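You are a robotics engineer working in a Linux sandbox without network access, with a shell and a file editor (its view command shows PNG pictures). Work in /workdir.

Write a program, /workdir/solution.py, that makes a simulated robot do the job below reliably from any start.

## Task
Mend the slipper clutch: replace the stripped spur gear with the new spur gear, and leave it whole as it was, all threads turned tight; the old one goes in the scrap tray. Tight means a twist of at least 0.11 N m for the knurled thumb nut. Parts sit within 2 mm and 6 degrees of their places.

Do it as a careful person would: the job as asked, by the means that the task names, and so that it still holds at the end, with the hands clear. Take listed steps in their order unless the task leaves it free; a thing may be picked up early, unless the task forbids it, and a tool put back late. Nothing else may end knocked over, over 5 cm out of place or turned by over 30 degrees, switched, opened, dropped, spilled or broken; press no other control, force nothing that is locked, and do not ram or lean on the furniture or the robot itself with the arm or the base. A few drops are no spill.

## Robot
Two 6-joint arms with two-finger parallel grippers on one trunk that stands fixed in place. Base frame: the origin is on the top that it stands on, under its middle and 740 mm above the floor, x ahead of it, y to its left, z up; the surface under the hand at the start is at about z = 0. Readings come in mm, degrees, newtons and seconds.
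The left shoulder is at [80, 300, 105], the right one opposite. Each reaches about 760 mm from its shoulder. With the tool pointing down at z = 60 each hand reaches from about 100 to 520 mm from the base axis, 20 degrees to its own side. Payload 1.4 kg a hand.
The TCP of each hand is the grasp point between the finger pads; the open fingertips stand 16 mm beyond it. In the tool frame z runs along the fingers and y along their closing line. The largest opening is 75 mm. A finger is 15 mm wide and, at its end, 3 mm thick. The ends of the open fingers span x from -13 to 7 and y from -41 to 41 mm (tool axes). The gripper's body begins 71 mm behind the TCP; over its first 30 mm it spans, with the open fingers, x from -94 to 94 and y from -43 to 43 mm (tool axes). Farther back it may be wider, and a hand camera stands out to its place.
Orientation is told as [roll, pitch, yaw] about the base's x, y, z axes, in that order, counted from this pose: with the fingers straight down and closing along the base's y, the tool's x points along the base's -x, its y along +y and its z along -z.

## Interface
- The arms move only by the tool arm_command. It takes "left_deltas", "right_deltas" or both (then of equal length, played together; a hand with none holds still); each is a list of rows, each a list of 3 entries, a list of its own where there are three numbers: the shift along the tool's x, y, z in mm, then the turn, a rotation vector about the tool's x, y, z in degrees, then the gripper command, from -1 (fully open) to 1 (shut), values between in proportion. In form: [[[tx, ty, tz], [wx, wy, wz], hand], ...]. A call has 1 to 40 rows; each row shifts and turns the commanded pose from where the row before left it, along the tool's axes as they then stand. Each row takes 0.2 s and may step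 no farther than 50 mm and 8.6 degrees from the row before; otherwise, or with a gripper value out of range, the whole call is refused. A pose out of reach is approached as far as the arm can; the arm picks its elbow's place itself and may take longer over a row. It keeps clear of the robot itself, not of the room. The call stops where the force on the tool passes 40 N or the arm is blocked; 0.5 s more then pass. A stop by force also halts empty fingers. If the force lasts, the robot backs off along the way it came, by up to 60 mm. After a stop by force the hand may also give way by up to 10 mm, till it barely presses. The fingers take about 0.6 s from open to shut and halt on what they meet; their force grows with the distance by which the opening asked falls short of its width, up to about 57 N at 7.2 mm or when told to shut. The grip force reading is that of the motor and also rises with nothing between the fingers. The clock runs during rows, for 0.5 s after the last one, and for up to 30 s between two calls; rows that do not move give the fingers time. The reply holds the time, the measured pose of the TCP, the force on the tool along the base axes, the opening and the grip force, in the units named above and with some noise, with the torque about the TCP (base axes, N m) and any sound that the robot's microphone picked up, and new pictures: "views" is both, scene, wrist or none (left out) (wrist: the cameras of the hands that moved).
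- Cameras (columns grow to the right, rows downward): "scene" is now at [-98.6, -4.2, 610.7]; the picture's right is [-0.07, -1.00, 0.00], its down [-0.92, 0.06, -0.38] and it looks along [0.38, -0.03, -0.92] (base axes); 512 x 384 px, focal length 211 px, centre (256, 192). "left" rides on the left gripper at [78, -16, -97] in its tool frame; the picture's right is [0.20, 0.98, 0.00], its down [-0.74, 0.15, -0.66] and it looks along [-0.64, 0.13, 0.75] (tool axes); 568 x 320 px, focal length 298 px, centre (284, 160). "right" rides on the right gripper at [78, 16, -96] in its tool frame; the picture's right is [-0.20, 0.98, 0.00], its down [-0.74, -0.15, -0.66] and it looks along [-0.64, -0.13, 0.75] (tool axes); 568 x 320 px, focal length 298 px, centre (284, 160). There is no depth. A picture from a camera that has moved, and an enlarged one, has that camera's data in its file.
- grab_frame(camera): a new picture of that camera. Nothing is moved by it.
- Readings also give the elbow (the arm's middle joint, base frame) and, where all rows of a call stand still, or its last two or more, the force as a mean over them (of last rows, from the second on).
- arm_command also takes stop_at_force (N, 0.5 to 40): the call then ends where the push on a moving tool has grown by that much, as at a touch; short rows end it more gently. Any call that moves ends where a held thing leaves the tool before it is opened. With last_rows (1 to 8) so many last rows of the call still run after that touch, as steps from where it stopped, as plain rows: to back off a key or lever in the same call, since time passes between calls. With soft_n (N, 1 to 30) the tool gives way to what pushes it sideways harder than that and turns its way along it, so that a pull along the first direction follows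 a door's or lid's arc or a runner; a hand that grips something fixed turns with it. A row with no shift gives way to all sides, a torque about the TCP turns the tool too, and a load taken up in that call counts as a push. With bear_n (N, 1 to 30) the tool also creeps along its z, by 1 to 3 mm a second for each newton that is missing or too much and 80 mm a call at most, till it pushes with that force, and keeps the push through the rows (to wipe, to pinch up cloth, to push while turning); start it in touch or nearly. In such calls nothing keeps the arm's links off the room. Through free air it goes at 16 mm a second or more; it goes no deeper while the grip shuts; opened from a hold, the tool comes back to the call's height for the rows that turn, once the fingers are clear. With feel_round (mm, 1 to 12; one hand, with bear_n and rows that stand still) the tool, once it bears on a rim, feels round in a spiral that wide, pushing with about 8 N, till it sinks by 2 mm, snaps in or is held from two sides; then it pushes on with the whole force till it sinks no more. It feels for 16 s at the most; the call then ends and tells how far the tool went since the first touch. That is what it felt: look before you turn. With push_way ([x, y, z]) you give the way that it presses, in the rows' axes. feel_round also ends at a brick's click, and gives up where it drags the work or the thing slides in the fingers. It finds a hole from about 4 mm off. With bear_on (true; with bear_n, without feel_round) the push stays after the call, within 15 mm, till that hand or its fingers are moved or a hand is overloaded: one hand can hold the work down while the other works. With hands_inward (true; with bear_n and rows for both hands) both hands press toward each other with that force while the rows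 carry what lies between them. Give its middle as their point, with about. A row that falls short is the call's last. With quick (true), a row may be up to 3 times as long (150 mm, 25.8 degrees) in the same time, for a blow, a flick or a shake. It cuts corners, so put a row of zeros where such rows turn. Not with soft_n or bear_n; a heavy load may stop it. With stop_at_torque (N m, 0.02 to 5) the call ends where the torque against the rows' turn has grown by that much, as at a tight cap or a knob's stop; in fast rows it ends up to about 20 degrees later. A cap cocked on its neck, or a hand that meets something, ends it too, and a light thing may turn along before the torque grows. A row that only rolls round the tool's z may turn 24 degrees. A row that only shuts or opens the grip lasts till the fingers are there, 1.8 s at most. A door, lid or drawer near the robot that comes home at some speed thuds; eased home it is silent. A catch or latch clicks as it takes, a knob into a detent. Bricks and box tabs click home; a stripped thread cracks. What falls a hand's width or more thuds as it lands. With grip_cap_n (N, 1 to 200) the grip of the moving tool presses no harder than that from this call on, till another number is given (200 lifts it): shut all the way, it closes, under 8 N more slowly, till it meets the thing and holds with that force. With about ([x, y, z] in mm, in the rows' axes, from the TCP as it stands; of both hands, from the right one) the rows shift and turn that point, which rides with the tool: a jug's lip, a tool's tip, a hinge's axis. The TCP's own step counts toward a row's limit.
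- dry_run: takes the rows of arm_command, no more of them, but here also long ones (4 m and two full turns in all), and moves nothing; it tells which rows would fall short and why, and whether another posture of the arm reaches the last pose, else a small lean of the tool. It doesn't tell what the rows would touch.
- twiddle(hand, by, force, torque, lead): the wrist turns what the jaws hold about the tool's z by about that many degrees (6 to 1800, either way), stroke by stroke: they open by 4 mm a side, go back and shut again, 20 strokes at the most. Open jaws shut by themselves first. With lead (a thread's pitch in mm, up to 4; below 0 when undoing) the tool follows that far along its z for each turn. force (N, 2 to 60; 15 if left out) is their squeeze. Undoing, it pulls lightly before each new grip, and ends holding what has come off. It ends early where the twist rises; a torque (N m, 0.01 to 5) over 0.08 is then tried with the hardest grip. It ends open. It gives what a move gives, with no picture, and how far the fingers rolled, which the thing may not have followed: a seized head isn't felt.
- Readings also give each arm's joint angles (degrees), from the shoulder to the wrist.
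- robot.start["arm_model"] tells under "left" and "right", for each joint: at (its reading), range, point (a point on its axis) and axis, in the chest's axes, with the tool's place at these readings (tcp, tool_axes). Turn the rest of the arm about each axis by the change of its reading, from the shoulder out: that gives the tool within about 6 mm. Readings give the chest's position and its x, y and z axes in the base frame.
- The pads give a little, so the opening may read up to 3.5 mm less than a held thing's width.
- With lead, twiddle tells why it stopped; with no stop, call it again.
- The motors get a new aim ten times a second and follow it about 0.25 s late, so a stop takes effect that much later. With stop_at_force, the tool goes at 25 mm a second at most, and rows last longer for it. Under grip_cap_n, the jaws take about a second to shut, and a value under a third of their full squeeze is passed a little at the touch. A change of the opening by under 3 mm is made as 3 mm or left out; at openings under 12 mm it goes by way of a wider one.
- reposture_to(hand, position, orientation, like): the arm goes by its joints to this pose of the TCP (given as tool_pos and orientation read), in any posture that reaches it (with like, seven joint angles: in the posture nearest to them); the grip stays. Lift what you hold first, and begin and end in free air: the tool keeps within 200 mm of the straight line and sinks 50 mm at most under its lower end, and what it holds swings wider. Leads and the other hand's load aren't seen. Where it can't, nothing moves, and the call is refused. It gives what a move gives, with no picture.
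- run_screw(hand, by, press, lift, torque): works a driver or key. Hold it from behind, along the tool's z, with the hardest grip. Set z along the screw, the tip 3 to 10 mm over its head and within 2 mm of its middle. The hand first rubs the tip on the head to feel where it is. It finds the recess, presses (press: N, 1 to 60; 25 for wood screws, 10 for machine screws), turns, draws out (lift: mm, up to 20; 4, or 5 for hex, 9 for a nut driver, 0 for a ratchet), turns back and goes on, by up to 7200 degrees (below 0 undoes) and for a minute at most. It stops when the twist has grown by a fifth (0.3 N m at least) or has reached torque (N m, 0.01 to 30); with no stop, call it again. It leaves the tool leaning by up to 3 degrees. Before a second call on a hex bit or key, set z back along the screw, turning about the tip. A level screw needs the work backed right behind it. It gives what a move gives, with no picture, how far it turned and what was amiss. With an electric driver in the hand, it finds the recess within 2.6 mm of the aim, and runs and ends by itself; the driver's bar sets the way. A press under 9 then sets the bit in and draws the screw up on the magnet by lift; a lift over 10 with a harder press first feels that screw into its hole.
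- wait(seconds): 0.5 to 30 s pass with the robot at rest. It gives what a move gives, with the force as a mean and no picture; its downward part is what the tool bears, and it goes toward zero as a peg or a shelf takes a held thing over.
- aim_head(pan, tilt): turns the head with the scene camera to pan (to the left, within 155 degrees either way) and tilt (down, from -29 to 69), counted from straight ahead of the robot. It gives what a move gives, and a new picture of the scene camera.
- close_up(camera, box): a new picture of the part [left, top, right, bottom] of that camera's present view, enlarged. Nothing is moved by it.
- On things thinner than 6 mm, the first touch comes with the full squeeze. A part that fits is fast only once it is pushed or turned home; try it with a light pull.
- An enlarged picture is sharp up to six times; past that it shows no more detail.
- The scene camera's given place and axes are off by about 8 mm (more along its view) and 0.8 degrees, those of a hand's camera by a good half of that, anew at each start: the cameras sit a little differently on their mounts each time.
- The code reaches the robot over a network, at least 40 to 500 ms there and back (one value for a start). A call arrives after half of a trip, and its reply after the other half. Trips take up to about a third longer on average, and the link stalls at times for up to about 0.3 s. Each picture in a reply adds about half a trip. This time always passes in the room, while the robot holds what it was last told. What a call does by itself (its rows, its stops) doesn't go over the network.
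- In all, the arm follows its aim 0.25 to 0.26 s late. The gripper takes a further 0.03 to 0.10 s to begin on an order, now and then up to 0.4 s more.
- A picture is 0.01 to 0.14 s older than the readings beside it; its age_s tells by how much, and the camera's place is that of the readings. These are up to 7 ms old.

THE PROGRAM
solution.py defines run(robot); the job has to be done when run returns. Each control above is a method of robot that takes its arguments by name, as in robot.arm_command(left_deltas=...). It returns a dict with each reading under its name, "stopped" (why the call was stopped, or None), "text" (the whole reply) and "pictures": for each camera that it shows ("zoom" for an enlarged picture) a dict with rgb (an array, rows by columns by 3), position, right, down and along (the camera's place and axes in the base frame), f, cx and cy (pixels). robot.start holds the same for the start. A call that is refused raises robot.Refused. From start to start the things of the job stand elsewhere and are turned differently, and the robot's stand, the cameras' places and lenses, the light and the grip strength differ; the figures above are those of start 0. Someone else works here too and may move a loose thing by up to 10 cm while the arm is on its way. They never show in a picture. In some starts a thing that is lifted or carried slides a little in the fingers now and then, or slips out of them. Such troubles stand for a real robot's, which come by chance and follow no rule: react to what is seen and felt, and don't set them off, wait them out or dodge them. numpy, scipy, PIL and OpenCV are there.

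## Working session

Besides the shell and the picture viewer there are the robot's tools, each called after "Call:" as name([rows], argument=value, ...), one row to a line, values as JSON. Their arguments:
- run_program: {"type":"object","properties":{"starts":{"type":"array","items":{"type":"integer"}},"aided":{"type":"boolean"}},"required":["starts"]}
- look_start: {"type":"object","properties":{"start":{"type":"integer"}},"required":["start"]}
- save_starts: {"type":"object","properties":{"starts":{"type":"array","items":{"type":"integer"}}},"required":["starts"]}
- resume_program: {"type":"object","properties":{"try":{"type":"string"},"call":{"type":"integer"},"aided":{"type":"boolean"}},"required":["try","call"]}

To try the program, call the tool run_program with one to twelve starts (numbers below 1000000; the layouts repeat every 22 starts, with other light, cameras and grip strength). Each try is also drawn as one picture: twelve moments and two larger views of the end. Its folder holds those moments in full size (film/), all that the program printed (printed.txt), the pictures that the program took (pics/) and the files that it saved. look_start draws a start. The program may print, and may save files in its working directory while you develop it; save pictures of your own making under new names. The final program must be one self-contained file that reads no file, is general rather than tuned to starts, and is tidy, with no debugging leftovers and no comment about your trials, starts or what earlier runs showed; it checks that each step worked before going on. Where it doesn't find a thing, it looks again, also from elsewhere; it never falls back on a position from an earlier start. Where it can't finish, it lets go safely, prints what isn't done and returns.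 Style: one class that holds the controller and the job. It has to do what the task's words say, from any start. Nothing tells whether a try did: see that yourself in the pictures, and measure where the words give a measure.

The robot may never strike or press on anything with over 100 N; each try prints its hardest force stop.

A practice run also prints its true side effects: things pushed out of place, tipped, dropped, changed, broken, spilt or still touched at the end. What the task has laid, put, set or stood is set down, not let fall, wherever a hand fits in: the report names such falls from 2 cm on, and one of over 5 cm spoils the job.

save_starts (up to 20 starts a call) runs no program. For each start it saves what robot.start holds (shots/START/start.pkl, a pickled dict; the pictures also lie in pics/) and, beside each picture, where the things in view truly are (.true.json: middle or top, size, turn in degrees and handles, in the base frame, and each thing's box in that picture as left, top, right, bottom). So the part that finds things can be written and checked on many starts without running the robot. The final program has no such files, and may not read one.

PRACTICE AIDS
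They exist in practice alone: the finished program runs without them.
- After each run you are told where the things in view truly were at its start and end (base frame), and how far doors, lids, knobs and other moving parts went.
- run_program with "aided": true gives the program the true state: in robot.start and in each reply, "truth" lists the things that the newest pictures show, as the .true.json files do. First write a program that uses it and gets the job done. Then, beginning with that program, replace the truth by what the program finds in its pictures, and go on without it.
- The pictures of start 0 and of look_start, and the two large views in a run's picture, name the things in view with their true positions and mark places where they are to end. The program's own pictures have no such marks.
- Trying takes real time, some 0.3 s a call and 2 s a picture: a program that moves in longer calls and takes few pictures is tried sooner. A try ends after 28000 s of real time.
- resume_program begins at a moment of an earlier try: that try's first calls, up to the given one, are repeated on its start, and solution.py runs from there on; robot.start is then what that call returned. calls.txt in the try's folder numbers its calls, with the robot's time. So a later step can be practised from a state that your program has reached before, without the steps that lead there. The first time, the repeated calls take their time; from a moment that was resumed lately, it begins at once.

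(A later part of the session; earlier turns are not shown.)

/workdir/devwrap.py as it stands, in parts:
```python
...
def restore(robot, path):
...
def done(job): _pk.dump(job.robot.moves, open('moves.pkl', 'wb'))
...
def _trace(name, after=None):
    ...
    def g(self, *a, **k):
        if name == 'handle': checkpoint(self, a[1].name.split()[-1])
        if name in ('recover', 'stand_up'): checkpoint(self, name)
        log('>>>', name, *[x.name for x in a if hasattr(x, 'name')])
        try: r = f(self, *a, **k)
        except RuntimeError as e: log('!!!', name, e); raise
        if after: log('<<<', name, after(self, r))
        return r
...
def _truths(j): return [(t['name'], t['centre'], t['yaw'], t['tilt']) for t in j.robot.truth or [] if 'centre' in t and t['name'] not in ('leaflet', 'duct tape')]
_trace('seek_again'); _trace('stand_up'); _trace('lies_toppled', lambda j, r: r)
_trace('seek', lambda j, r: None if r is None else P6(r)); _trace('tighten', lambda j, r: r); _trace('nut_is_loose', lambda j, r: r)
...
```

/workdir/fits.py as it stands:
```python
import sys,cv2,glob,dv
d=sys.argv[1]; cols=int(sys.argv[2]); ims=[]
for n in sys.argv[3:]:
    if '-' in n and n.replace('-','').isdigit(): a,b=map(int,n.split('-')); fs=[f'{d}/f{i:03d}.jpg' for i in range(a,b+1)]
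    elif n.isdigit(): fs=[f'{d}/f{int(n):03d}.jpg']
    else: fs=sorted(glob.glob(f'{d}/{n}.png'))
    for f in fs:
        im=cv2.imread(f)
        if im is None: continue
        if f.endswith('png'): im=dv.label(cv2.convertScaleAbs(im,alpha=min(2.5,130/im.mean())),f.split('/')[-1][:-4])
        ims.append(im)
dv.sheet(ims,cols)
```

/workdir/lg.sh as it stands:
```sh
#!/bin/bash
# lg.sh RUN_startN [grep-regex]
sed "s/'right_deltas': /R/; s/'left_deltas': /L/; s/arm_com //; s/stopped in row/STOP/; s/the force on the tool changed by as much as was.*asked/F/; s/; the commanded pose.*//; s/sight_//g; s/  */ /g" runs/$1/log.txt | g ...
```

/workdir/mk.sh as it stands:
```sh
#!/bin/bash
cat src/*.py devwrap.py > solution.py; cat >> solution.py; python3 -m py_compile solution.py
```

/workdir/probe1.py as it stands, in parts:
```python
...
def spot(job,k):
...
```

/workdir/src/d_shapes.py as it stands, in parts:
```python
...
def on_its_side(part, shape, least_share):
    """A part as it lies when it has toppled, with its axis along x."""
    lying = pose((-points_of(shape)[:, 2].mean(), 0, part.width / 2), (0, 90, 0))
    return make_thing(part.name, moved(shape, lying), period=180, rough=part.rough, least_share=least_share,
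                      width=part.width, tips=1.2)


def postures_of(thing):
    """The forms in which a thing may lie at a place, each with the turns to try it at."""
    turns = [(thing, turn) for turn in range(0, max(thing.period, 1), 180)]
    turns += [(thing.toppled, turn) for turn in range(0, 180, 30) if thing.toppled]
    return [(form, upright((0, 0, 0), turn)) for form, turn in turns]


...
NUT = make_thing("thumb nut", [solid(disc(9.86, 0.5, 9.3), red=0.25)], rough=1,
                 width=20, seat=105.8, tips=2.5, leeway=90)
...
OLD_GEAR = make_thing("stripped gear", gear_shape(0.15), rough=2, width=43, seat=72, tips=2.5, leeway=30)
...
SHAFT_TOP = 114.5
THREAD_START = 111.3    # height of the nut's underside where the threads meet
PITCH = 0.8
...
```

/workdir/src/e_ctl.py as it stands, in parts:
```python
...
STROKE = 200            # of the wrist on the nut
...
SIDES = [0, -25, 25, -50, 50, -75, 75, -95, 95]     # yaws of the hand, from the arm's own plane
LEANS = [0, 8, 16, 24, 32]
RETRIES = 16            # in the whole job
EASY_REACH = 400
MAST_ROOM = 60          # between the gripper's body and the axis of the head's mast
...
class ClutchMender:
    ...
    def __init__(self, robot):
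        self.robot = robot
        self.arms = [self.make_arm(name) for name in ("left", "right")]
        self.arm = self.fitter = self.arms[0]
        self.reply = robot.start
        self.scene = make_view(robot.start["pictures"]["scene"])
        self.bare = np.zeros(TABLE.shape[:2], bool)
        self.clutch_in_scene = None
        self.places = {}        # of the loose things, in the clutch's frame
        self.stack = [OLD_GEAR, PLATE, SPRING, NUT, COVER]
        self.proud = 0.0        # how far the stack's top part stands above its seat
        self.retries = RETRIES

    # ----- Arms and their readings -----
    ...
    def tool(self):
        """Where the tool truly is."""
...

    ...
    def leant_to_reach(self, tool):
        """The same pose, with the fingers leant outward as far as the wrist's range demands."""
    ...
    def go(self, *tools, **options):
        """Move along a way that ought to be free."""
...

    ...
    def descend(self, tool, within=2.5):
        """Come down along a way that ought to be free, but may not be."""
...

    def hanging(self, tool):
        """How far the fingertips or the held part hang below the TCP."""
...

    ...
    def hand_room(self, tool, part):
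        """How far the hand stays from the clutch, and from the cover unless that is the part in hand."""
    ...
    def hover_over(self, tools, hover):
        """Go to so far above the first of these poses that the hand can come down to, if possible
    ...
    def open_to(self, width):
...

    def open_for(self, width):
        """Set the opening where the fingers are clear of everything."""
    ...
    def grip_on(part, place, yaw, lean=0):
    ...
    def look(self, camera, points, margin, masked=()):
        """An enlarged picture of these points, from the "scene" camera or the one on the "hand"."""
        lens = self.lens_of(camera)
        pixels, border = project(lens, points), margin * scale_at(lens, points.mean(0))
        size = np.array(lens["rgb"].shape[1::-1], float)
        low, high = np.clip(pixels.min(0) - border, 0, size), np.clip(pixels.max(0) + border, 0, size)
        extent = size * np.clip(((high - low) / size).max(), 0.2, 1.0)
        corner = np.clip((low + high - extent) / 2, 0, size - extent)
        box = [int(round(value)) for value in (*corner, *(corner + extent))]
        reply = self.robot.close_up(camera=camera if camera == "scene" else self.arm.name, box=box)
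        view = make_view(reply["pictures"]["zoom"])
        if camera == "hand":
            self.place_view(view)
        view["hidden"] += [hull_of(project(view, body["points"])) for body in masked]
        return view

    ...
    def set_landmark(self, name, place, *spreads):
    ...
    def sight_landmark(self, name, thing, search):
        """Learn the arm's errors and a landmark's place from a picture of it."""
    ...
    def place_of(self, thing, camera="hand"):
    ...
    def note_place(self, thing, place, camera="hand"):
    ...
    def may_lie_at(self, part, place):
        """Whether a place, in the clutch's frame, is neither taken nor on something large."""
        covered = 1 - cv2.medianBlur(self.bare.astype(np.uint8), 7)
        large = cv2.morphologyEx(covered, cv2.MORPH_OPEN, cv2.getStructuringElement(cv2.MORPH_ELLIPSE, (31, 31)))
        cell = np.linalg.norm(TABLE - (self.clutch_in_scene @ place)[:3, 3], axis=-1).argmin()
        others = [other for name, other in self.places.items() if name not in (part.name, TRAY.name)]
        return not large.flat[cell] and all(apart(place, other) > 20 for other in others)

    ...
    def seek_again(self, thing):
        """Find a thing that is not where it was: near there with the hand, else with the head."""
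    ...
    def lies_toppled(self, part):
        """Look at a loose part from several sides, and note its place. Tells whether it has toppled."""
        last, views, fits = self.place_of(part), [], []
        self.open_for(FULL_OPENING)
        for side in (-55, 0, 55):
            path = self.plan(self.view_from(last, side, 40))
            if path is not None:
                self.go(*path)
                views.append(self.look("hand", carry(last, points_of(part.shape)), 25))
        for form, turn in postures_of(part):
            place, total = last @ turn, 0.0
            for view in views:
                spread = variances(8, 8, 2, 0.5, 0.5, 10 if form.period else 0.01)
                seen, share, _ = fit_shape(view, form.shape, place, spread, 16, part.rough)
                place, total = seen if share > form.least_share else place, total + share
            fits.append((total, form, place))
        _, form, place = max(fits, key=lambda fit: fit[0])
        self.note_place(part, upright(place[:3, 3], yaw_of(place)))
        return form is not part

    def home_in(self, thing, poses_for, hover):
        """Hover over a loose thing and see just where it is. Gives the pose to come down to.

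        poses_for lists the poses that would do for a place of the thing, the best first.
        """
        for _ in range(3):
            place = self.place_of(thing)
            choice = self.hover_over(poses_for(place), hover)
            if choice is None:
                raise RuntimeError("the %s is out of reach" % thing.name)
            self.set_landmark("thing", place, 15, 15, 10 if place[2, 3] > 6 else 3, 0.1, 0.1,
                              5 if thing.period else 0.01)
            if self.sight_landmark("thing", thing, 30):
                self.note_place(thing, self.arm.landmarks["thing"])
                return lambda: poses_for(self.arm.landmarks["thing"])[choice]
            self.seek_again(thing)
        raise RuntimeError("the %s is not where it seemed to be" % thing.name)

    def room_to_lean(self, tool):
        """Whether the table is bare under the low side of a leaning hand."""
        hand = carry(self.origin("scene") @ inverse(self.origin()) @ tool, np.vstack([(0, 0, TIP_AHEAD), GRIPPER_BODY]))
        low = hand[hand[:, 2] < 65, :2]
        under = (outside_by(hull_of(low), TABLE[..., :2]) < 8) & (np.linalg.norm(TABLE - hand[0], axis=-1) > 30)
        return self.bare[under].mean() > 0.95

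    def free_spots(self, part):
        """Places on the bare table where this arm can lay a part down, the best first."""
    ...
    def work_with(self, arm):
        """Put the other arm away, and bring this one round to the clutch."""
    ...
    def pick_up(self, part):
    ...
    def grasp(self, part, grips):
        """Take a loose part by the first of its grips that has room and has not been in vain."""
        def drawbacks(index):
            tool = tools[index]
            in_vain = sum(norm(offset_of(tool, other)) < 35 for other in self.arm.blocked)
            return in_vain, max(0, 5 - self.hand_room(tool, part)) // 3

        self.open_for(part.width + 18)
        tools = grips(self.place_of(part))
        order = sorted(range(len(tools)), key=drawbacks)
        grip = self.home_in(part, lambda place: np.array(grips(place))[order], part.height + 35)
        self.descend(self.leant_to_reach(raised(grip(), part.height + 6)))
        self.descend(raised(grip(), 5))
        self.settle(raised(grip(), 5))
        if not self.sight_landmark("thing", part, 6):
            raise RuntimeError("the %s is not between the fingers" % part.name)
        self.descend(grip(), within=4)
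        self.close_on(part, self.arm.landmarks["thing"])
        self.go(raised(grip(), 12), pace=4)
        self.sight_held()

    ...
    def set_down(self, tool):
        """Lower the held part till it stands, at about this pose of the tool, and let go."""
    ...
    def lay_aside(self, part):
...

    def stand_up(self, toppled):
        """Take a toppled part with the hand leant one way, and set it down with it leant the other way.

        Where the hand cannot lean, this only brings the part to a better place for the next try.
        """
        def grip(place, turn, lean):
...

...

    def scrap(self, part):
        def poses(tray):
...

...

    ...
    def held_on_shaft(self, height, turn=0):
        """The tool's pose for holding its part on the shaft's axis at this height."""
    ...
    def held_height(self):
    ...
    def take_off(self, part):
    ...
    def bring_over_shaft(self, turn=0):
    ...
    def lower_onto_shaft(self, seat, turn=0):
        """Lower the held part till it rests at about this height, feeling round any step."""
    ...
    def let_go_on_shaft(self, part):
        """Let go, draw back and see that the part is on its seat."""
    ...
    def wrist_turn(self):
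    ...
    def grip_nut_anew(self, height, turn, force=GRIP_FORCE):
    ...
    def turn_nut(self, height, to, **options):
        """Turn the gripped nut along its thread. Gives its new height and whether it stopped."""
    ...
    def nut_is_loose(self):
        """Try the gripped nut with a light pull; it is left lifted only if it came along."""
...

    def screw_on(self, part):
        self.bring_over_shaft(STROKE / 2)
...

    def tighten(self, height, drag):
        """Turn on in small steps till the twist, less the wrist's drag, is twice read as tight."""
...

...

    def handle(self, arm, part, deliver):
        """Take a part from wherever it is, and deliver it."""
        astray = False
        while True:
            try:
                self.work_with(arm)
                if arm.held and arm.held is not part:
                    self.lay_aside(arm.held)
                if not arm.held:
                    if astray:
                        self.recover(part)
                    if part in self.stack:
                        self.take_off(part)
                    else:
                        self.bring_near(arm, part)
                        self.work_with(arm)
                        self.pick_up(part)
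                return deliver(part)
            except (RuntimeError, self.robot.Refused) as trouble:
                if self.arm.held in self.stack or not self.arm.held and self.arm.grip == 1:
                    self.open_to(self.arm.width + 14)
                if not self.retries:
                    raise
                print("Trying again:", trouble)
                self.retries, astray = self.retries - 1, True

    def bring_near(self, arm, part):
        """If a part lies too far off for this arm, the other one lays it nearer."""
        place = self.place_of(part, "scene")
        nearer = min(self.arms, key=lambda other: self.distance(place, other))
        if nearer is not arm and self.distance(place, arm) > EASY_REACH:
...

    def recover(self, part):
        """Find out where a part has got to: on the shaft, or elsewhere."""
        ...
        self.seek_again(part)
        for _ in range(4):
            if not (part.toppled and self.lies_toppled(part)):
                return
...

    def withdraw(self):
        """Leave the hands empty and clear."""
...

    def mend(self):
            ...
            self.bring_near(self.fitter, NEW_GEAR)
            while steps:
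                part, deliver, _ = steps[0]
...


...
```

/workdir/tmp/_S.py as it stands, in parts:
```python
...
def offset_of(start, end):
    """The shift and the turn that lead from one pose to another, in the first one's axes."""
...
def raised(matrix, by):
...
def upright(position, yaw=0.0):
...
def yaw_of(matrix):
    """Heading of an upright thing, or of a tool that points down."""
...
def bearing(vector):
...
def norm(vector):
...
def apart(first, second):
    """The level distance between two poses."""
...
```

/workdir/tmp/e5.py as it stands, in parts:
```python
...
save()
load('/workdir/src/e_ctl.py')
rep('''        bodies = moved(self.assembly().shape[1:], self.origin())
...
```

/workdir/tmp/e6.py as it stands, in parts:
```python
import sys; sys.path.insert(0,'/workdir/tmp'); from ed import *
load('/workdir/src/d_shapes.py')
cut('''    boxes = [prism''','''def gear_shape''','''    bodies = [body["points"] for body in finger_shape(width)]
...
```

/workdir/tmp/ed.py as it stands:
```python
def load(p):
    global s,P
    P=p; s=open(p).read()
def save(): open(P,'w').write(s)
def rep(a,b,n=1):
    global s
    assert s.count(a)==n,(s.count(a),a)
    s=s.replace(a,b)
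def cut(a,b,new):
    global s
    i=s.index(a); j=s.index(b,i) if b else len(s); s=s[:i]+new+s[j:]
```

```bash
cd /workdir && cp -r src old/src_037 && cat > tmp/e1.py <<'EOF'
import sys; sys.path.insert(0,'/workdir/tmp')
import ed
from ed import load,rep,cut,save
load('/workdir/src/d_shapes.py')
rep("for turn in range(0, 180, 30) if thing.toppled]","for turn in range(-90, 90, 30) if thing.toppled]")
rep('''    """A part as it lies when it has toppled, with its axis along x."""''','''    """A part as it lies when it has toppled, with its top toward x."""''')
save()
load('/workdir/src/e_ctl.py')
rep('''RETRIES = 16            # in the whole job
''','''TIPPING_LEAN = 37
MOST_REPEATS = 3        # of the same trouble with the same part
MOST_TROUBLES = 20
''')
rep('''        self.retries = RETRIES
''','''        self.mistaken = []      # places where a part only seemed to lie
        self.troubles = []
''')
rep('''        box = [int(round(value)) for value in (*corner, *(corner + extent))]
        reply = self.robot.close_up(camera=camera if camera == "scene" else self.arm.name, box=box)
''','''        window = [int(round(value)) for value in (*corner, *(corner + extent))]
        reply = self.robot.close_up(camera=camera if camera == "scene" else self.arm.name, box=window)
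''')
rep('''all(apart(place, other) > 20 for other in others)''','''all(apart(place, other) > 20 for other in others + self.mistaken)''')
rep('''            fits.append((total, form, place))
        _, form, place = max(fits, key=lambda fit: fit[0])
''','''            fits.append((total, form, place))
        total, form, place = max(fits, key=lambda fit: fit[0])
        if total < 0.7 * form.least_share * len(views):
            self.mistaken.append(self.places[part.name])
            raise RuntimeError("the %s is not where it seemed to be" % part.name)
''')
cut('''    def home_in(self''','''    def room_to_lean''','''    def ranked(self, tools, thing):
        """The indices of the poses in which the hand has room; those that were in vain come last."""
        rooms = [self.hand_room(tool, thing) for tool in tools]
        in_vain = [sum(norm(offset_of(tool, other)) < 35 for other in self.arm.blocked) for tool in tools]
        return sorted((index for index, room in enumerate(rooms) if room > -4),
                      key=lambda index: (in_vain[index], max(0, 5 - rooms[index]) // 3))

    def home_in(self, thing, poses_for, hover):
        """Hover over a loose thing and see just where it is. Gives the pose to come down to.

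        poses_for lists the poses that would do for a place of the thing, the best first.
        """
        for _ in range(3):
            place = self.place_of(thing)
            tools = poses_for(place)
            order = self.ranked(tools, thing)
            choice = self.hover_over([tools[index] for index in order], hover)
            if choice is None:
                raise RuntimeError("the %s is out of reach" % thing.name)
            self.set_landmark("thing", place, 15, 15, 10 if place[2, 3] > 6 else 3, 0.1, 0.1,
                              5 if thing.period else 0.01)
            if self.sight_landmark("thing", thing, 30):
                self.note_place(thing, self.arm.landmarks["thing"])
                return lambda: poses_for(self.arm.landmarks["thing"])[order[choice]]
            self.seek_again(thing)
        raise RuntimeError("the %s is not where it seemed to be" % thing.name)

''')
cut('''        """Take a loose part by the first of its grips''','''        self.descend(self.leant_to_reach(raised(grip(), part.height + 6)))''','''        """Take a loose part by one of the grips that are listed for its place."""
        self.open_for(part.width + 18)
        grip = self.home_in(part, grips, part.height + 35)
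''')
cut('''    def stand_up(self, toppled):''','''    def scrap(self''','''    def tip(self, part):
        """Take a part with the hand leant one way, and set it down with it leant the other way.

        If there is room, that brings up the end toward its x. Where the hand cannot lean at all,
        it only brings the part to a better place for the next try.
        """
        def grip(place, turn, lean):
            return self.grip_on(part, place, yaw_of(place) + turn, lean)

        spots = [upright(spot, bearing(spot[:2] - self.arm.base)) for spot in self.free_spots(part)]
        turns = [0, 180] if part.period else range(0, 360, 45)
        ways = [(turn, way * TIPPING_LEAN * (1 if turn else -1)) for way in (1, -1) for turn in turns]
        ways = [way for way in ways if self.room_to_lean(grip(self.place_of(part), *way))]
        ways += [(turn, 0) for turn in (0, 180, 90, 270)]
        self.grasp(part, lambda place: [grip(place, *way) for way in ways])
        lean = -TIPPING_LEAN if self.tool()[2, 0] < -0.2 else TIPPING_LEAN
        tools = [grip(spot, side, lean) for spot in spots for side in SIDES]
        tools = [raised(tool, self.hanging(tool) - tool[2, 3]) for tool in tools if self.room_to_lean(tool)]
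        choice = self.hover_over(tools, 25)
        if choice is None:
            raise RuntimeError("there is no room to tip the " + part.name)
        tipped = tools[choice] @ self.arm.in_hand
        self.set_down(tools[choice])
        self.note_place(part, upright((*tipped[:2, 3], 0), bearing(-tipped[:2, 2])))

    def stand_up(self, part):
        """See to it that a loose part does not lie on its side."""
        for _ in range(4):
            if not self.lies_toppled(part):
                return
            self.tip(part.toppled)
        raise RuntimeError("the %s will not stand up" % part.name)

    def turn_over(self, part):
        self.lay_aside(part)
        self.tip(part)
        self.stand_up(part)

''')
cut('''    def screw_on(self, part):''','''    def tighten(''','''    def start_thread(self):
        """Turn the nut on the shaft's end till a light pull does not lift it. Tells whether it caught."""
        self.bring_over_shaft(STROKE / 2)
        for attempt in range(4):
            self.lower_onto_shaft(THREAD_START - 1.8, self.wrist_turn())
            if self.held_height() < NUT.seat + 1.5:
                break
            if attempt:
                self.grip_nut_anew(THREAD_START, STROKE / 2)
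            self.turn_nut(THREAD_START - 1, -STROKE / 2, stop_at_torque=0.12)
            if not self.nut_is_loose():
                return True
        self.go(self.held_on_shaft(SHAFT_TOP + 5, self.wrist_turn()), pace=4)
        return False

    def screw_on(self, part):
        """The nut looks the same from both ends, but its thread takes from one only."""
        if not self.start_thread():
            self.turn_over(part)
            raise RuntimeError("the nut did not catch, and has been turned over")
        self.stack.append(part)
        height, drags = THREAD_START - PITCH * STROKE / 360, [self.arm.twist]
        for _ in range(20):
            self.grip_nut_anew(height, STROKE / 2)
            height, stopped = self.turn_nut(height, -STROKE / 2, stop_at_torque=0.12)
            height = max(height, part.seat)
            if not stopped:
                drags.append(self.arm.twist)
            elif self.tighten(height, np.median(drags)):
                return self.let_go_on_shaft(part)
        raise RuntimeError("the nut does not come tight")

''')
cut('''    def handle(self, arm, part, deliver):''','''    def bring_near(''','''    def handle(self, arm, part, deliver):
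        """Take a part from wherever it is, and deliver it. Tells whether that was done."""
        astray = False
        while True:
            try:
                self.work_with(arm)
                if arm.held and arm.held is not part:
                    self.lay_aside(arm.held)
                if not arm.held:
                    if astray:
                        self.recover(part)
                    if part in self.stack:
                        self.take_off(part)
                    else:
                        self.bring_near(arm, part)
                        self.work_with(arm)
                        self.pick_up(part)
                deliver(part)
                return True
            except (RuntimeError, self.robot.Refused) as trouble:
                if self.arm.held in self.stack or not self.arm.held and self.arm.grip == 1:
                    self.open_to(self.arm.width + 14)
                self.troubles.append((part.name, str(trouble)))
                if self.troubles.count(self.troubles[-1]) > MOST_REPEATS or len(self.troubles) > MOST_TROUBLES:
                    print("Giving up:", trouble)
                    return False
                print("Trying again:", trouble)
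                astray = True

''')
cut('''        for _ in range(4):
            if not (part.toppled and''','''    def withdraw(''','''        if part.toppled:
            self.stand_up(part)

''')
cut('''            while steps:''','''        except (RuntimeError, self.robot.Refused) as trouble:
            print("Giving up''','''            for part, deliver, state in list(steps):
                if self.handle(scrapper if part is OLD_GEAR else self.fitter, part, deliver):
                    steps.remove((part, deliver, state))
                elif part is not OLD_GEAR or part in self.stack:
                    break
''')
save()
EOF
python3 tmp/e1.py && sed -i "s/if name in ('recover', 'stand_up')/if name in ('recover', 'tip')/; s/_trace('stand_up');/_trace('stand_up'); _trace('tip'); _trace('start_thread', lambda j, r: r);/" devwrap.py && cat > tmp/r1.py <<'EOF'
def run(robot):
    job = restore(robot, '/workdir/runs/036_start70/ck_240_spring.pkl'); job.mistaken = []; job.troubles = []
    print(job.handle(job.fitter, NUT, job.screw_on))
    print('calls', _N[0])
EOF
./mk.sh < tmp/r1.py; tail -8 runs/037_start70/printed.txt; ls runs/037_start70 | grep -v '^f[0-9]'
```

```text
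  File "solution.py", line 1460, in handle
    return deliver(part)
  File "solution.py", line 1608, in g
    try: r = f(self, *a, **k)
             ~^^^^^^^^^^^^^^^
  File "solution.py", line 1418, in screw_on
    raise RuntimeError("the nut does not come tight")
RuntimeError: the nut does not come tight
calls.txt
ck_240_nut.pkl
ck_476_recover.pkl
film
film.png
log.txt
pics
printed.txt
solution.py
```

Call:
resume_program(try="runs/036_start70", call=240, aided=true)

```text
start 70: the program ran to its end; ended at 1295 s after 437 calls; force stops 1, the hardest at 40 N; side effects: none; picture: runs/038_start70/film.png
truly, at the start (base frame, mm): new spur gear middle [143.0, 166.0, 24.0], turned -83.0 degrees; gear cover middle [284.0, -101.0, 92.0], turned -45.0 degrees; scrap tray top [431.0, -276.0, 4.0], turned -45.0 degrees; scrap tray middle [431.0, -276.0, 13.0], turned -45.0 degrees; leaflet middle [551.0, -6.0, 133.0], turned -38.0 degrees; peg block middle [150.0, 114.0, 13.0], turned -83.0 degrees
truly, at the end (base frame, mm): new spur gear middle [142.0, -22.0, 4.0], turned -125.0 degrees; slipper plate middle [279.0, -95.0, 86.0], turned -45.0 degrees; slipper spring middle [279.0, -95.0, 99.0], turned -45.0 degrees; knurled thumb nut middle [279.0, -95.0, 111.0], turned 107.0 degrees; gear cover middle [248.0, -258.0, 29.0], turned 11.0 degrees; stripped spur gear middle [279.0, -95.0, 76.0], turned -45.0 degrees; scrap tray top [431.0, -276.0, 4.0], turned -45.0 degrees; scrap tray middle [431.0, -276.0, 13.0], turned -45.0 degrees; peg block middle [150.0, 114.0, 13.0], turned -83.0 degrees; leaflet middle [551.0, -6.0, 133.0], turned -38.0 degrees
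Trying again: the nut did not catch, and has been turned over
Trying again: the nut did not catch, and has been turned over
True
calls 677
```

```bash
cd /workdir; W=150 ./lg.sh 038_start70 'TRUTH|>>> (tip|stand|screw|lay|pick|recover|start)|!!!|<<< (lies|start|lower|tighten)|passed|40 N|blocked' | head -70
```

```text
[240 0s] >>> pick_up thumb nut
[252 498s] >>> screw_on thumb nut
[252 498s] >>> start_thread
[325 603s] <<< lower_onto_shaft [ -1.16 1.92 106.45 0.57 0.08 -128.09]
[326 605s] <<< start_thread False
[326 605s] >>> lay_aside thumb nut
[338 624s] TRUTH knurled thumb nut ([115.0, -100.0, 5.0], -40.0, 180) -> ([118.0, -100.0, 5.0], -40.0, 180)
[339 625s] >>> tip thumb nut
[353 648s] TRUTH knurled thumb nut ([118.0, -100.0, 5.0], -40.0, 180) -> ([119.0, -101.0, 5.0], -40.0, 179)
[363 670s] TRUTH knurled thumb nut ([119.0, -101.0, 5.0], -40.0, 179) -> ([92.0, -132.0, 10.0], 83.0, 90)
[364 671s] >>> stand_up thumb nut
[375 691s] <<< lies_toppled True
[375 691s] >>> tip thumb nut
[390 717s] TRUTH knurled thumb nut ([92.0, -132.0, 10.0], 83.0, 90) -> ([92.0, -134.0, 10.0], 83.0, 90)
[399 735s] TRUTH knurled thumb nut ([92.0, -134.0, 10.0], 83.0, 90) -> ([85.0, -77.0, 5.0], 27.0, 180)
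[411 756s] <<< lies_toppled False
[411 756s] !!! screw_on the nut did not catch, and has been turned over
[411 756s] >>> recover thumb nut
[416 763s] >>> stand_up thumb nut
[426 778s] <<< lies_toppled False
[426 778s] >>> pick_up thumb nut
[440 802s] >>> screw_on thumb nut
[440 802s] >>> start_thread
[514 910s] <<< lower_onto_shaft [ -1.91 1.65 105.96 -0.37 -0.57 128.56]
[515 911s] <<< start_thread False
[515 911s] >>> lay_aside thumb nut
[527 930s] >>> tip thumb nut
[540 952s] TRUTH knurled thumb nut ([85.0, -77.0, 5.0], 27.0, 180) -> ([115.0, -100.0, 5.0], 48.0, 179)
[551 975s] TRUTH knurled thumb nut ([115.0, -100.0, 5.0], 48.0, 179) -> ([92.0, -131.0, 5.0], 73.0, 0)
[551 975s] {R4} [101.1, -130.5, 38.0] [4.6, 46.3, -178.8] F [-4.8, 1.8, 4.7] T [0.23, 0.68, 0.16] w 28.4 0.0 STOP 1 (right hand): the force on the too
[552 976s] {R2} [101.5, -131.3, 59.3] [4.9, 46.2, -179.0] F [-0.7, -1.3, -1.8] T [0.02, -0.01, -0.01] w 33.1 0.2 ['stops so far: 1, the hardest at 40 
[552 976s] >>> stand_up thumb nut
[553 979s] {R6} [101.1, -131.6, 144.0] [-17.9, 47.8, 164.2] F [0.0, 0.9, 0.4] T [-0.05, 0.03, 0.0] w 33.1 0.0 ['stops so far: 1, the hardest at 40 N']
[554 981s] {R4} [101.8, -131.6, 144.3] [-17.8, 47.8, 164.3] F [0.8, -0.1, 1.0] T [0.01, 0.02, 0.01] w 74.8 0.0 ['stops so far: 1, the hardest at 40 N'
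[556 989s] {R34} [63.8, -146.4, 150.0] [-0.7, 0.8, 22.0] F [-1.2, -1.7, -1.9] T [0.01, 0.0, 0.0] w 74.8 0.1 ['stops so far: 1, the hardest at 40 N']
[559 993s] {R12} [94.1, -158.1, 151.1] [0.1, 0.9, 76.6] F [0.7, -0.5, -1.8] T [0.03, -0.01, 0.01] w 74.8 0.0 ['stops so far: 1, the hardest at 40 N']
[562 997s] {R11} [126.8, -162.1, 150.0] [1.0, 0.5, 131.9] F [-0.2, 0.6, -1.9] T [0.0, -0.03, -0.01] w 74.8 0.0 ['stops so far: 1, the hardest at 40 N'
[563 997s] <<< lies_toppled False
[563 997s] !!! screw_on the nut did not catch, and has been turned over
[563 997s] >>> recover thumb nut
[564 1000s] {R4} [126.8, -162.0, 150.1] [1.0, 0.5, 131.9] F [-0.1, -0.3, -0.5] T [0.01, -0.02, -0.02] w 74.8 0.1 ['stops so far: 1, the hardest at 40 
[566 1004s] {R12} [91.8, -157.7, 150.8] [0.3, 1.0, 78.4] F [-0.8, -0.6, -0.5] T [0.0, -0.01, 0.04] w 74.8 0.2 ['stops so far: 1, the hardest at 40 N']
[568 1004s] >>> stand_up thumb nut
[569 1008s] {R4} [91.9, -157.5, 150.8] [0.3, 0.9, 78.4] F [-0.1, 0.3, -1.5] T [-0.03, 0.02, 0.03] w 74.8 0.1 ['stops so far: 1, the hardest at 40 N']
[571 1011s] {R11} [58.6, -151.5, 150.2] [-0.9, 0.8, 23.5] F [0.2, -1.0, -0.2] T [0.0, -0.01, -0.01] w 74.8 0.1 ['stops so far: 1, the hardest at 40 N'
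[574 1015s] {R12} [90.7, -157.5, 150.1] [0.3, 1.2, 78.1] F [-1.2, -1.1, -0.5] T [0.01, 0.0, 0.01] w 74.8 0.2 ['stops so far: 1, the hardest at 40 N']
[577 1020s] {R11} [122.6, -164.7, 150.2] [0.8, 0.4, 133.1] F [-1.2, -1.0, 0.0] T [0.02, -0.03, 0.0] w 74.8 0.1 ['stops so far: 1, the hardest at 40 N'
[578 1020s] <<< lies_toppled False
[578 1020s] >>> pick_up thumb nut
[579 1023s] {R4} [122.2, -164.8, 150.1] [0.8, 0.4, 133.2] F [-0.1, 0.9, 0.7] T [0.01, 0.01, -0.01] w 38.6 0.0 ['stops so far: 1, the hardest at 40 N']
[584 1031s] {R19} [95.6, -136.6, 62.2] [0.0, 0.9, 53.0] F [-0.3, 0.3, 1.3] T [-0.05, 0.04, 0.04] w 38.6 0.1 ['stops so far: 1, the hardest at 40 N']
[586 1033s] {R6, 'stop_at_force': 5} [94.2, -135.2, 31.9] [0.0, 1.0, 53.6] F [0.6, -1.2, 1.6] T [-0.03, 0.0, 0.03] w 38.6 0.0 ['stops so far: 1, the h
[587 1034s] {R2, 'stop_at_force': 5} [93.9, -134.7, 21.8] [0.0, 1.0, 53.6] F [0.5, 0.2, 1.3] T [-0.06, 0.02, 0.0] w 38.6 0.1 ['stops so far: 1, the ha
[588 1036s] {R1} [93.7, -134.6, 22.6] [-0.1, 1.0, 53.6] F [0.9, 0.2, -1.1] T [0.01, 0.04, 0.02] w 38.6 0.1 ['stops so far: 1, the hardest at 40 N']
[589 1037s] {R1} [94.3, -133.6, 23.3] [0.0, 0.9, 53.7] F [-0.1, -0.4, -0.5] T [0.0, 0.02, -0.03] w 38.6 0.1 ['stops so far: 1, the hardest at 40 N']
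[591 1038s] {R1, 'stop_at_force': 5} [94.0, -133.7, 19.7] [-0.3, 0.6, 54.1] F [0.5, 0.0, 1.2] T [0.0, 0.03, -0.02] w 38.6 0.0 ['stops so far: 1, the h
[592 1041s] {R6, 'grip_cap_n': 40} [94.4, -133.8, 19.3] [-0.3, 0.6, 54.0] F [0.1, 0.8, -0.7] T [-0.02, -0.01, 0.01] w 18.6 39.4 ['stops so far: 1, the
[593 1042s] {R3} [94.8, -133.7, 30.9] [-0.3, 0.6, 53.9] F [0.4, 0.8, -1.3] T [0.0, -0.01, 0.01] w 18.6 39.9 ['stops so far: 1, the hardest at 40 N']
[594 1042s] >>> screw_on thumb nut
[594 1042s] >>> start_thread
[596 1050s] {R29} [281.9, -98.2, 139.3] [0.9, 0.0, 142.6] F [0.7, 1.9, 0.6] T [-0.02, 0.01, 0.01] w 18.6 38.9 ['stops so far: 1, the hardest at 40 N']
[599 1053s] {R1} [281.9, -98.6, 134.3] [1.0, 0.0, 142.6] F [0.9, 1.3, 1.5] T [-0.04, 0.02, 0.02] w 18.6 39.5 ['stops so far: 1, the hardest at 40 N']
[600 1054s] {R1} [282.3, -99.4, 134.9] [1.0, 0.0, 142.5] F [-0.9, 0.9, -0.1] T [-0.02, -0.02, 0.0] w 18.6 38.8 ['stops so far: 1, the hardest at 40 N'
[602 1057s] <<< lower_onto_shaft [ -0.68 1.81 110.53 0.27 -0.61 132.57]
[603 1064s] {R29, 'stop_at_torque': 0.12} [280.3, -97.4, 127.4] [-1.1, 0.3, -57.1] F [1.3, 2.3, -0.4] T [0.04, 0.01, 0.06] w 18.6 39.3 ['stops so far:
[604 1065s] {R1} [279.9, -97.7, 128.0] [-1.3, 0.1, -57.1] F [-5.0, -0.7, -15.9] T [0.21, -0.03, 0.04] w 18.6 39.5 ['stops so far: 1, the hardest at 40
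[605 1066s] {R1} [280.3, -97.5, 127.5] [-1.1, 0.2, -57.1] F [2.2, 2.2, 1.3] T [-0.03, -0.08, 0.01] w 18.6 39.1 ['stops so far: 1, the hardest at 40 N'
[605 1066s] <<< start_thread True
[606 1068s] TRUTH knurled thumb nut ([92.0, -131.0, 5.0], 73.0, 0) -> ([279.0, -95.0, 115.0], -38.0, 0)
[606 1068s] {R4} [280.3, -97.7, 128.6] [-0.8, 0.1, -57.3] F [-0.1, 1.5, -0.4] T [0.03, 0.02, -0.02] w 29.6 0.1 ['stops so far: 1, the hardest at 40 N'
```

```bash
cd /workdir && W=170 ./lg.sh 038_start70 '^\[(3(4[0-9]|5[0-9]|6[0-4]|7[5-9]|8[0-9]|9[0-9])|5(3[0-9]|4[0-9]|5[0-2])) ' | grep -v 'dry_run\|lies_toppled<' | cut -c1-150
```

```text
[340 626s] aim_hea {'pan': 0, 'tilt': 62} [123.4, -102.5, 42.2] [0.4, 2.1, 73.3] F [0.3, 0.7, -1.4] T [0.01, 0.01, -0.03] w 33.6 0.1 
[340 626s] <<< map_table True
[341 629s] {R6} [124.9, -102.3, 148.1] [0.4, 2.0, 73.6] F [-0.1, -2.4, -0.5] T [0.03, 0.0, 0.0] w 33.6 0.2 
[342 631s] {R4} [124.9, -102.5, 148.6] [0.4, 1.8, 73.6] F [-0.4, -1.1, -0.5] T [-0.02, 0.01, 0.05] w 37.7 0.0 
[344 637s] {R20} [114.1, -106.2, 62.9] [-1.0, -36.7, 29.4] F [-0.3, 1.2, 1.1] T [-0.03, 0.04, -0.01] w 37.7 0.1 
[345 637s] f080 home_in share 0.98 moved [ 0.14 -0.49 1.48 -0.07 -0.05 0.01] at [119.3 -96.2 3.2 119.4]
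[346 639s] {R6, 'stop_at_force': 5} [115.8, -106.1, 35.2] [-1.1, -36.8, 29.3] F [-0.9, -0.3, 0.4] T [-0.07, 0.0, -0.04] w 37.7 0.1 
[347 641s] {R2, 'stop_at_force': 5} [115.7, -105.4, 25.2] [-1.1, -36.9, 29.5] F [1.1, -0.5, -0.9] T [0.01, 0.05, 0.04] w 37.7 0.1 
[348 642s] {R1} [115.2, -105.9, 25.4] [-1.2, -36.8, 29.6] F [0.9, 1.5, 0.3] T [-0.01, -0.02, 0.0] w 37.7 0.1 
[349 643s] {R1} [113.0, -105.6, 25.2] [-1.1, -36.7, 29.6] F [1.3, -1.8, -0.1] T [0.03, 0.01, 0.07] w 37.7 0.1 
[350 644s] {R1} [114.4, -106.2, 25.4] [-1.2, -36.2, 29.6] F [1.0, -1.4, -0.5] T [0.01, -0.05, -0.04] w 37.7 0.0 
[351 644s] f081 grasp share 0.62 moved [ 0.48 0.11 -0.14 -0.12 -0.06 -0.01] at [118.9 -96.4 2.8 119.4]
[351 644s] f082 grasp share 0.66 moved [ 0.55 0.85 0.09 -0.14 -0.1 0.01] at [118.3 -96.7 3. 119.4]
[352 646s] {R2, 'stop_at_force': 5} [114.3, -107.4, 20.8] [-1.3, -36.1, 29.6] F [0.3, 0.4, -0.1] T [-0.01, -0.01, -0.03] w 37.7 0.1 
[353 648s] TRUTH knurled thumb nut ([118.0, -100.0, 5.0], -40.0, 180) -> ([119.0, -101.0, 5.0], -40.0, 179)
[353 648s] {R6, 'grip_cap_n': 40} [113.9, -106.9, 20.4] [-1.3, -36.1, 29.5] F [0.1, -1.7, -0.5] T [-0.01, -0.01, -0.04] w 18.3 39.7 
[354 650s] {R3} [113.2, -107.0, 31.8] [-1.2, -36.1, 29.5] F [0.5, 0.5, -0.2] T [0.03, -0.03, -0.03] w 18.3 40.0 
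[355 650s] f083 held<grasp share 0.94 moved [-1.18 0.38 -0.03 -2.48 1.05 -0. ] at [ 3.7 -0.1 20.6 -90.2]
[355 650s] f084 held<grasp share 0.96 moved [-1.19 0.22 -0.09 -2.62 1.08 -0. ] at [ 3.5 -0.2 20.8 -90.2]
[357 661s] {R40} [88.0, -128.3, 105.0] [1.0, 37.0, 174.0] F [0.0, 0.1, 1.6] T [-0.02, -0.03, -0.04] w 18.3 40.1 
[358 663s] {R2} [87.0, -128.5, 50.4] [0.9, 37.0, 174.0] F [-0.3, -0.4, 1.2] T [-0.02, -0.02, 0.02] w 18.3 39.8 
[359 664s] {R1} [87.5, -127.8, 36.9] [1.0, 36.9, 174.0] F [0.4, -1.2, 0.9] T [-0.01, -0.01, -0.02] w 18.3 39.3 
[360 666s] {R6, 'stop_at_force': 5} [88.5, -128.4, 30.5] [1.3, 37.4, 174.5] F [-1.1, 0.3, -0.7] T [0.02, 0.02, 0.03] w 18.3 39.7 STOP 4 (right hand): 
[361 667s] {R4, 'stop_at_force': 9} [89.8, -128.7, 30.7] [1.3, 37.6, 174.5] F [-0.3, -0.9, -0.8] T [0.01, -0.04, 0.07] w 18.3 40.0 STOP 3 (right hand)
[362 668s] {R1} [89.8, -128.6, 30.9] [1.2, 37.7, 174.5] F [0.3, 0.1, 0.1] T [0.02, 0.04, 0.0] w 18.3 39.7 
[363 670s] TRUTH knurled thumb nut ([119.0, -101.0, 5.0], -40.0, 179) -> ([92.0, -132.0, 10.0], 83.0, 90)
[363 670s] {R4} [89.7, -128.6, 30.9] [1.2, 37.6, 174.5] F [-0.4, 0.5, -0.7] T [-0.03, 0.03, 0.01] w 33.3 0.1 
[364 671s] {R2} [89.8, -129.2, 53.8] [1.3, 37.7, 174.6] F [-0.1, -0.4, -2.1] T [0.01, -0.01, 0.03] w 33.3 0.1 
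[364 671s] >>> stand_up thumb nut
[364 671s] >>> lies_toppled thumb nut
[375 691s] <<< lies_toppled True
[375 691s] CHECKPOINT tip
[375 691s] >>> tip thumb nut
[375 691s] >>> map_table
[376 694s] aim_hea {'pan': 0, 'tilt': 62} [128.1, -161.6, 151.3] [1.0, 0.5, 131.3] F [-1.1, -0.6, -0.4] T [0.05, -0.01, 0.01] w 75.1 0.2 
[376 694s] <<< map_table True
[377 697s] {R4} [128.6, -161.6, 151.3] [1.1, 0.5, 131.6] F [0.1, -0.4, -0.5] T [-0.02, 0.0, 0.01] w 38.0 0.0 
[382 706s] {R19} [89.5, -135.3, 78.1] [1.3, 37.3, 174.4] F [-0.2, -0.5, 0.9] T [-0.04, -0.01, -0.01] w 38.0 0.1 
[383 706s] f106 home_in share 0.64 moved [-1.33 1.72 0.61 -0.01 -0.02 1.41] at [ 93.9 -130.9 4.3 -4.5]
[383 706s] f107 home_in share 0.64 moved [-1.33 1.72 0.61 -0.01 -0.02 1.41] at [ 93.9 -130.9 4.3 -4.5]
[384 708s] {R6, 'stop_at_force': 5} [87.8, -134.6, 48.3] [1.5, 37.1, 175.3] F [0.9, -0.1, 1.6] T [-0.04, -0.01, 0.03] w 38.0 0.0 
[385 710s] {R5, 'stop_at_force': 5} [87.3, -134.4, 28.0] [1.6, 37.2, 175.6] F [0.0, 1.4, -0.1] T [-0.01, -0.03, 0.1] w 38.0 0.1 
[386 711s] {R1} [88.2, -134.0, 27.7] [1.3, 37.6, 175.8] F [1.7, -0.9, 1.1] T [-0.01, 0.06, 0.03] w 38.0 0.1 
[387 712s] {R1} [87.9, -132.6, 28.3] [1.0, 37.5, 175.6] F [0.7, -0.2, -0.1] T [-0.01, 0.02, -0.03] w 38.0 0.1 
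[388 712s] f108 grasp share 0.63 moved [ 0.54 0.4 -2.36 -0.18 0.22 -0.44] at [ 94.6 -130.7 1.9 -5.1]
[388 712s] f109 grasp share 0.63 moved [ 0.56 0.43 -2.63 0.06 0.12 -0.42] at [ 94.6 -130.6 1.6 -5. ]
[389 715s] {R2, 'stop_at_force': 5} [89.0, -131.9, 22.3] [1.1, 37.4, 175.4] F [-0.4, 0.3, 0.1] T [-0.01, -0.01, -0.02] w 38.0 0.0 STOP 2 (right hand):
[390 717s] TRUTH knurled thumb nut ([92.0, -132.0, 10.0], 83.0, 90) -> ([92.0, -134.0, 10.0], 83.0, 90)
[390 717s] {R6, 'grip_cap_n': 40} [88.9, -131.9, 22.4] [1.1, 37.3, 175.4] F [-0.2, 0.0, 0.4] T [0.0, 0.02, 0.0] w 18.8 39.7 
[391 719s] {R3} [88.9, -131.0, 32.1] [1.1, 37.3, 175.5] F [0.0, 0.6, -0.4] T [0.03, 0.03, 0.02] w 18.8 40.2 
[392 719s] f110 held<grasp share 0.52 moved [-0.55 0.19 -0.04 -0.13 0.69 -0.21] at [ -4.3 0.5 20.3 -179.9]
[392 719s] f111 held<grasp share 1.00 moved [-1.19 -0.57 14.46 0.58 0.8 0.12] at [ 3.9 1. 8.4 -179.7]
[394 728s] {R30} [91.3, -81.2, 38.1] [0.6, -36.9, 133.6] F [-0.9, 1.0, 0.9] T [-0.06, 0.02, -0.04] w 18.8 40.3 
[395 729s] {R1} [91.0, -80.5, 25.6] [0.6, -36.9, 133.7] F [-0.4, 0.3, 0.9] T [-0.05, -0.02, -0.04] w 18.8 39.9 
[396 731s] {R6, 'stop_at_force': 5} [90.0, -80.9, 18.4] [0.8, -37.3, 133.6] F [-0.7, -0.5, 0.0] T [-0.02, -0.02, 0.01] w 18.8 39.6 STOP 4 (right hand)
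[397 732s] {R4, 'stop_at_force': 9} [89.5, -80.8, 18.3] [0.7, -37.3, 133.6] F [1.0, 0.0, 1.4] T [-0.01, 0.04, 0.01] w 18.8 40.5 STOP 2 (right hand): F
[398 733s] {R1} [89.2, -80.1, 18.4] [0.7, -37.2, 133.7] F [-0.7, -2.1, 0.7] T [0.02, 0.0, 0.01] w 18.8 40.3 
[399 735s] TRUTH knurled thumb nut ([92.0, -134.0, 10.0], 83.0, 90) -> ([85.0, -77.0, 5.0], 27.0, 180)
[399 735s] {R4} [89.3, -80.2, 18.3] [0.7, -37.2, 133.7] F [0.0, 0.3, 0.8] T [0.02, -0.01, -0.03] w 33.9 0.0 
[530 936s] {R4} [120.1, -105.5, 149.6] [0.1, 1.2, 74.9] F [0.2, 0.8, 0.1] T [0.01, -0.02, 0.03] w 37.7 0.0 
[532 941s] {R17} [122.4, -111.4, 63.3] [0.1, -36.2, 105.5] F [1.1, 1.8, 1.3] T [-0.04, 0.04, -0.01] w 37.7 0.0 
[533 941s] f170 home_in share 1.00 moved [-0.7 -1.68 0.33 0.07 -0.1 0.03] at [118.4 -99. 1.8 16.1]
[534 944s] {R6, 'stop_at_force': 5} [121.9, -113.7, 35.0] [0.2, -36.2, 105.5] F [0.3, 0.3, 0.5] T [-0.04, -0.01, -0.02] w 37.7 0.0 
[535 945s] {R2, 'stop_at_force': 5} [121.9, -113.2, 25.1] [0.2, -36.2, 105.5] F [-0.5, -0.5, 1.2] T [-0.04, 0.02, 0.01] w 37.7 0.1 
[536 946s] {R1} [122.1, -112.4, 23.9] [0.1, -36.5, 105.9] F [-0.4, -1.1, -0.7] T [-0.03, 0.02, 0.02] w 37.7 0.2 
[537 948s] {R1} [122.3, -111.6, 24.6] [0.6, -36.5, 105.5] F [-1.6, -0.1, 0.8] T [0.0, -0.01, -0.04] w 37.7 0.0 
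[538 948s] f171 grasp share 0.63 moved [ 0.15 0.01 0.38 0.08 -0.09 0.02] at [118.3 -99.3 2. 16.1]
[538 948s] f172 grasp share 0.63 moved [ 0.15 0.02 0.37 0.09 -0.09 0.02] at [118.3 -99.3 2. 16.1]
[539 949s] {R1, 'stop_at_force': 5} [122.1, -112.0, 20.3] [0.7, -36.5, 105.4] F [-1.2, 1.0, 1.2] T [-0.04, 0.02, -0.07] w 37.7 0.1 
[540 952s] TRUTH knurled thumb nut ([85.0, -77.0, 5.0], 27.0, 180) -> ([115.0, -100.0, 5.0], 48.0, 179)
[540 952s] {R6, 'grip_cap_n': 40} [121.8, -111.9, 19.6] [0.8, -36.7, 105.4] F [-0.1, -0.6, -0.2] T [0.0, -0.01, -0.01] w 18.6 40.2 
[541 953s] {R3} [121.6, -111.9, 31.4] [0.8, -36.7, 105.4] F [-0.6, 1.4, -0.8] T [0.01, 0.0, 0.01] w 18.6 40.7 
[542 953s] f173 held<grasp share 0.93 moved [-0.4 0.36 0.11 2.34 0.25 0. ] at [ 3.2 0.3 20.9 90.1]
[542 953s] f174 held<grasp share 0.99 moved [-0.2 1.81 -0.33 2.92 0.19 -0. ] at [ 2.2 0.1 22.2 90.1]
[544 965s] {R39} [86.7, -128.1, 51.9] [0.7, 37.1, 174.1] F [0.1, -0.3, 0.7] T [-0.03, -0.04, 0.01] w 18.6 40.3 
[545 966s] {R1} [87.2, -128.7, 38.4] [0.9, 37.1, 174.3] F [0.0, -0.9, 1.0] T [0.0, -0.02, 0.0] w 18.6 40.1 
[546 968s] {R6, 'stop_at_force': 5} [88.2, -128.2, 33.2] [1.0, 37.6, 174.6] F [-0.8, -0.3, -1.1] T [-0.01, -0.04, 0.05] w 18.6 39.9 STOP 4 (right hand
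[547 969s] {R5, 'stop_at_force': 9} [88.4, -128.1, 32.9] [1.1, 38.0, 174.9] F [-0.2, -0.1, 0.1] T [0.02, -0.04, 0.05] w 18.6 40.9 STOP 3 (right hand):
[548 971s] {R5, 'stop_at_force': 14} [92.5, -129.7, 32.6] [2.3, 39.9, 176.3] F [-0.4, -0.9, 0.6] T [-0.03, -0.03, 0.0] w 18.6 39.6 STOP 5 (right hand)
[549 973s] {R5, 'stop_at_force': 14} [96.3, -130.9, 32.0] [3.4, 42.2, 177.9] F [-1.2, -0.5, -0.3] T [-0.06, -0.05, 0.02] w 18.6 40.5 STOP 5 (right han
[550 974s] {R1} [100.1, -129.6, 35.0] [3.8, 45.8, -179.6] F [-10.2, -1.4, 22.5] T [0.75, 2.65, 0.58] w 18.3 40.0 
[551 975s] TRUTH knurled thumb nut ([115.0, -100.0, 5.0], 48.0, 179) -> ([92.0, -131.0, 5.0], 73.0, 0)
[551 975s] {R4} [101.1, -130.5, 38.0] [4.6, 46.3, -178.8] F [-4.8, 1.8, 4.7] T [0.23, 0.68, 0.16] w 28.4 0.0 STOP 1 (right hand): the force on the too
[552 976s] {R2} [101.5, -131.3, 59.3] [4.9, 46.2, -179.0] F [-0.7, -1.3, -1.8] T [0.02, -0.01, -0.01] w 33.1 0.2 ['stops so far: 1, the hardest at 40 
[552 976s] >>> stand_up thumb nut
[552 976s] >>> lies_toppled thumb nut
```

```bash
cd /workdir && W=150 ./lg.sh 038_start70 '^\[375 ' | head -30; python3 fits.py runs/038_start70 3 81 84 106 108 110 111
```

```text
[375 691s] f085 lies_toppled<stand_up share 0.33 moved [-2.1 -3.37 -0.04 -0. 0. 0. ] at [ 97.1 -130.1 -0. -5.1]
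[375 691s] f086 lies_toppled<stand_up share 0.25 moved [-0.72 -1.6 -0.03 -0. -0.02 -0. ] at [ 98.7 -128.4 -0. -5.1]
[375 691s] f087 lies_toppled<stand_up share 0.25 moved [-7.18 -2.83 0.28 -0. 0. 0. ] at [ 92.1 -129.1 0.3 -5.1]
[375 691s] f088 lies_toppled<stand_up share 0.26 moved [ 8.53 -3.08 -0.08 0. -0.02 -2.15] at [ 95.7 -135.1 -0.1 -97.2]
[375 691s] f089 lies_toppled<stand_up share 0.32 moved [ 6.91 -9.6 -0.24 0.01 0.01 -4.02] at [ 89.4 -132.9 -0.2 -99.1]
[375 691s] f090 lies_toppled<stand_up share 0.31 moved [ 7.84 -7.86 0.01 0.01 0. 0.93] at [ 91. -134. 0. -94.2]
[375 691s] f091 lies_toppled<stand_up share 0.26 moved [ 1.24 -5.87 0.34 -0. 0.03 13.63] at [ 94.7 -130.5 0.3 -51.5]
[375 691s] f092 lies_toppled<stand_up share 0.28 moved [ 2.3 -5.33 -0.35 0.01 0.05 25.61] at [ 95.7 -131.2 -0.4 -39.5]
[375 691s] f093 lies_toppled<stand_up share 0.33 moved [ 1.67 -7.1 0.07 0.01 -0.03 10.07] at [ 93.8 -131.4 0.1 -55. ]
[375 691s] f094 lies_toppled<stand_up share 1.00 moved [-2.96 -6.86 2.69 -0. 0.43 30.2 ] at [ 93.1 -130.8 2.7 -4.9]
[375 691s] f095 lies_toppled<stand_up share 0.83 moved [ 0.5 -1.32 0.54 0. -0.17 -0.15] at [ 93.5 -132.1 3.2 -5. ]
[375 691s] f096 lies_toppled<stand_up share 1.00 moved [ 1.49 -0.51 0.53 -0.01 -0.46 -0.92] at [ 95. -132.8 3.7 -6. ]
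[375 691s] f097 lies_toppled<stand_up share 1.00 moved [-5.93 -4.43 2.55 -0.01 0.45 0.74] at [ 93.2 -130.8 2.6 -4.4]
[375 691s] f098 lies_toppled<stand_up share 0.83 moved [ 0.43 -1.31 0.58 0.01 -0.18 -0.68] at [ 93.5 -132.1 3.1 -5. ]
[375 691s] f099 lies_toppled<stand_up share 1.00 moved [ 1.48 -0.55 0.6 -0.01 -0.47 -0.93] at [ 95. -132.8 3.7 -6. ]
[375 691s] f100 lies_toppled<stand_up share 1.00 moved [ -7.26 -0.89 2.37 -0.01 0.41 -28.69] at [ 93.3 -130.8 2.4 -3.8]
[375 691s] f101 lies_toppled<stand_up share 0.81 moved [ 0.35 -1.3 0.64 0.01 -0.17 -1.23] at [ 93.6 -132.1 3. -5. ]
[375 691s] f102 lies_toppled<stand_up share 1.00 moved [ 1.43 -0.58 0.65 -0.01 -0.46 -0.94] at [ 95. -132.8 3.7 -6. ]
[375 691s] f103 lies_toppled<stand_up share 0.37 moved [ -5.87 2.04 0.45 0. 0.03 -11.95] at [ 94.5 -130.5 0.5 43. ]
[375 691s] f104 lies_toppled<stand_up share 0.24 moved [-6.78 2.88 -0.09 -0.01 -0.06 -9.37] at [ 93.3 -130.8 -0.1 45.5]
[375 691s] f105 lies_toppled<stand_up share 0.22 moved [-7.65 2.17 -0.01 0. 0.03 -9.52] at [ 93.4 -131.9 -0. 45.4]
[375 691s] <<< lies_toppled True
[375 691s] CHECKPOINT tip
[375 691s] >>> tip thumb nut
[375 691s] >>> map_table
```

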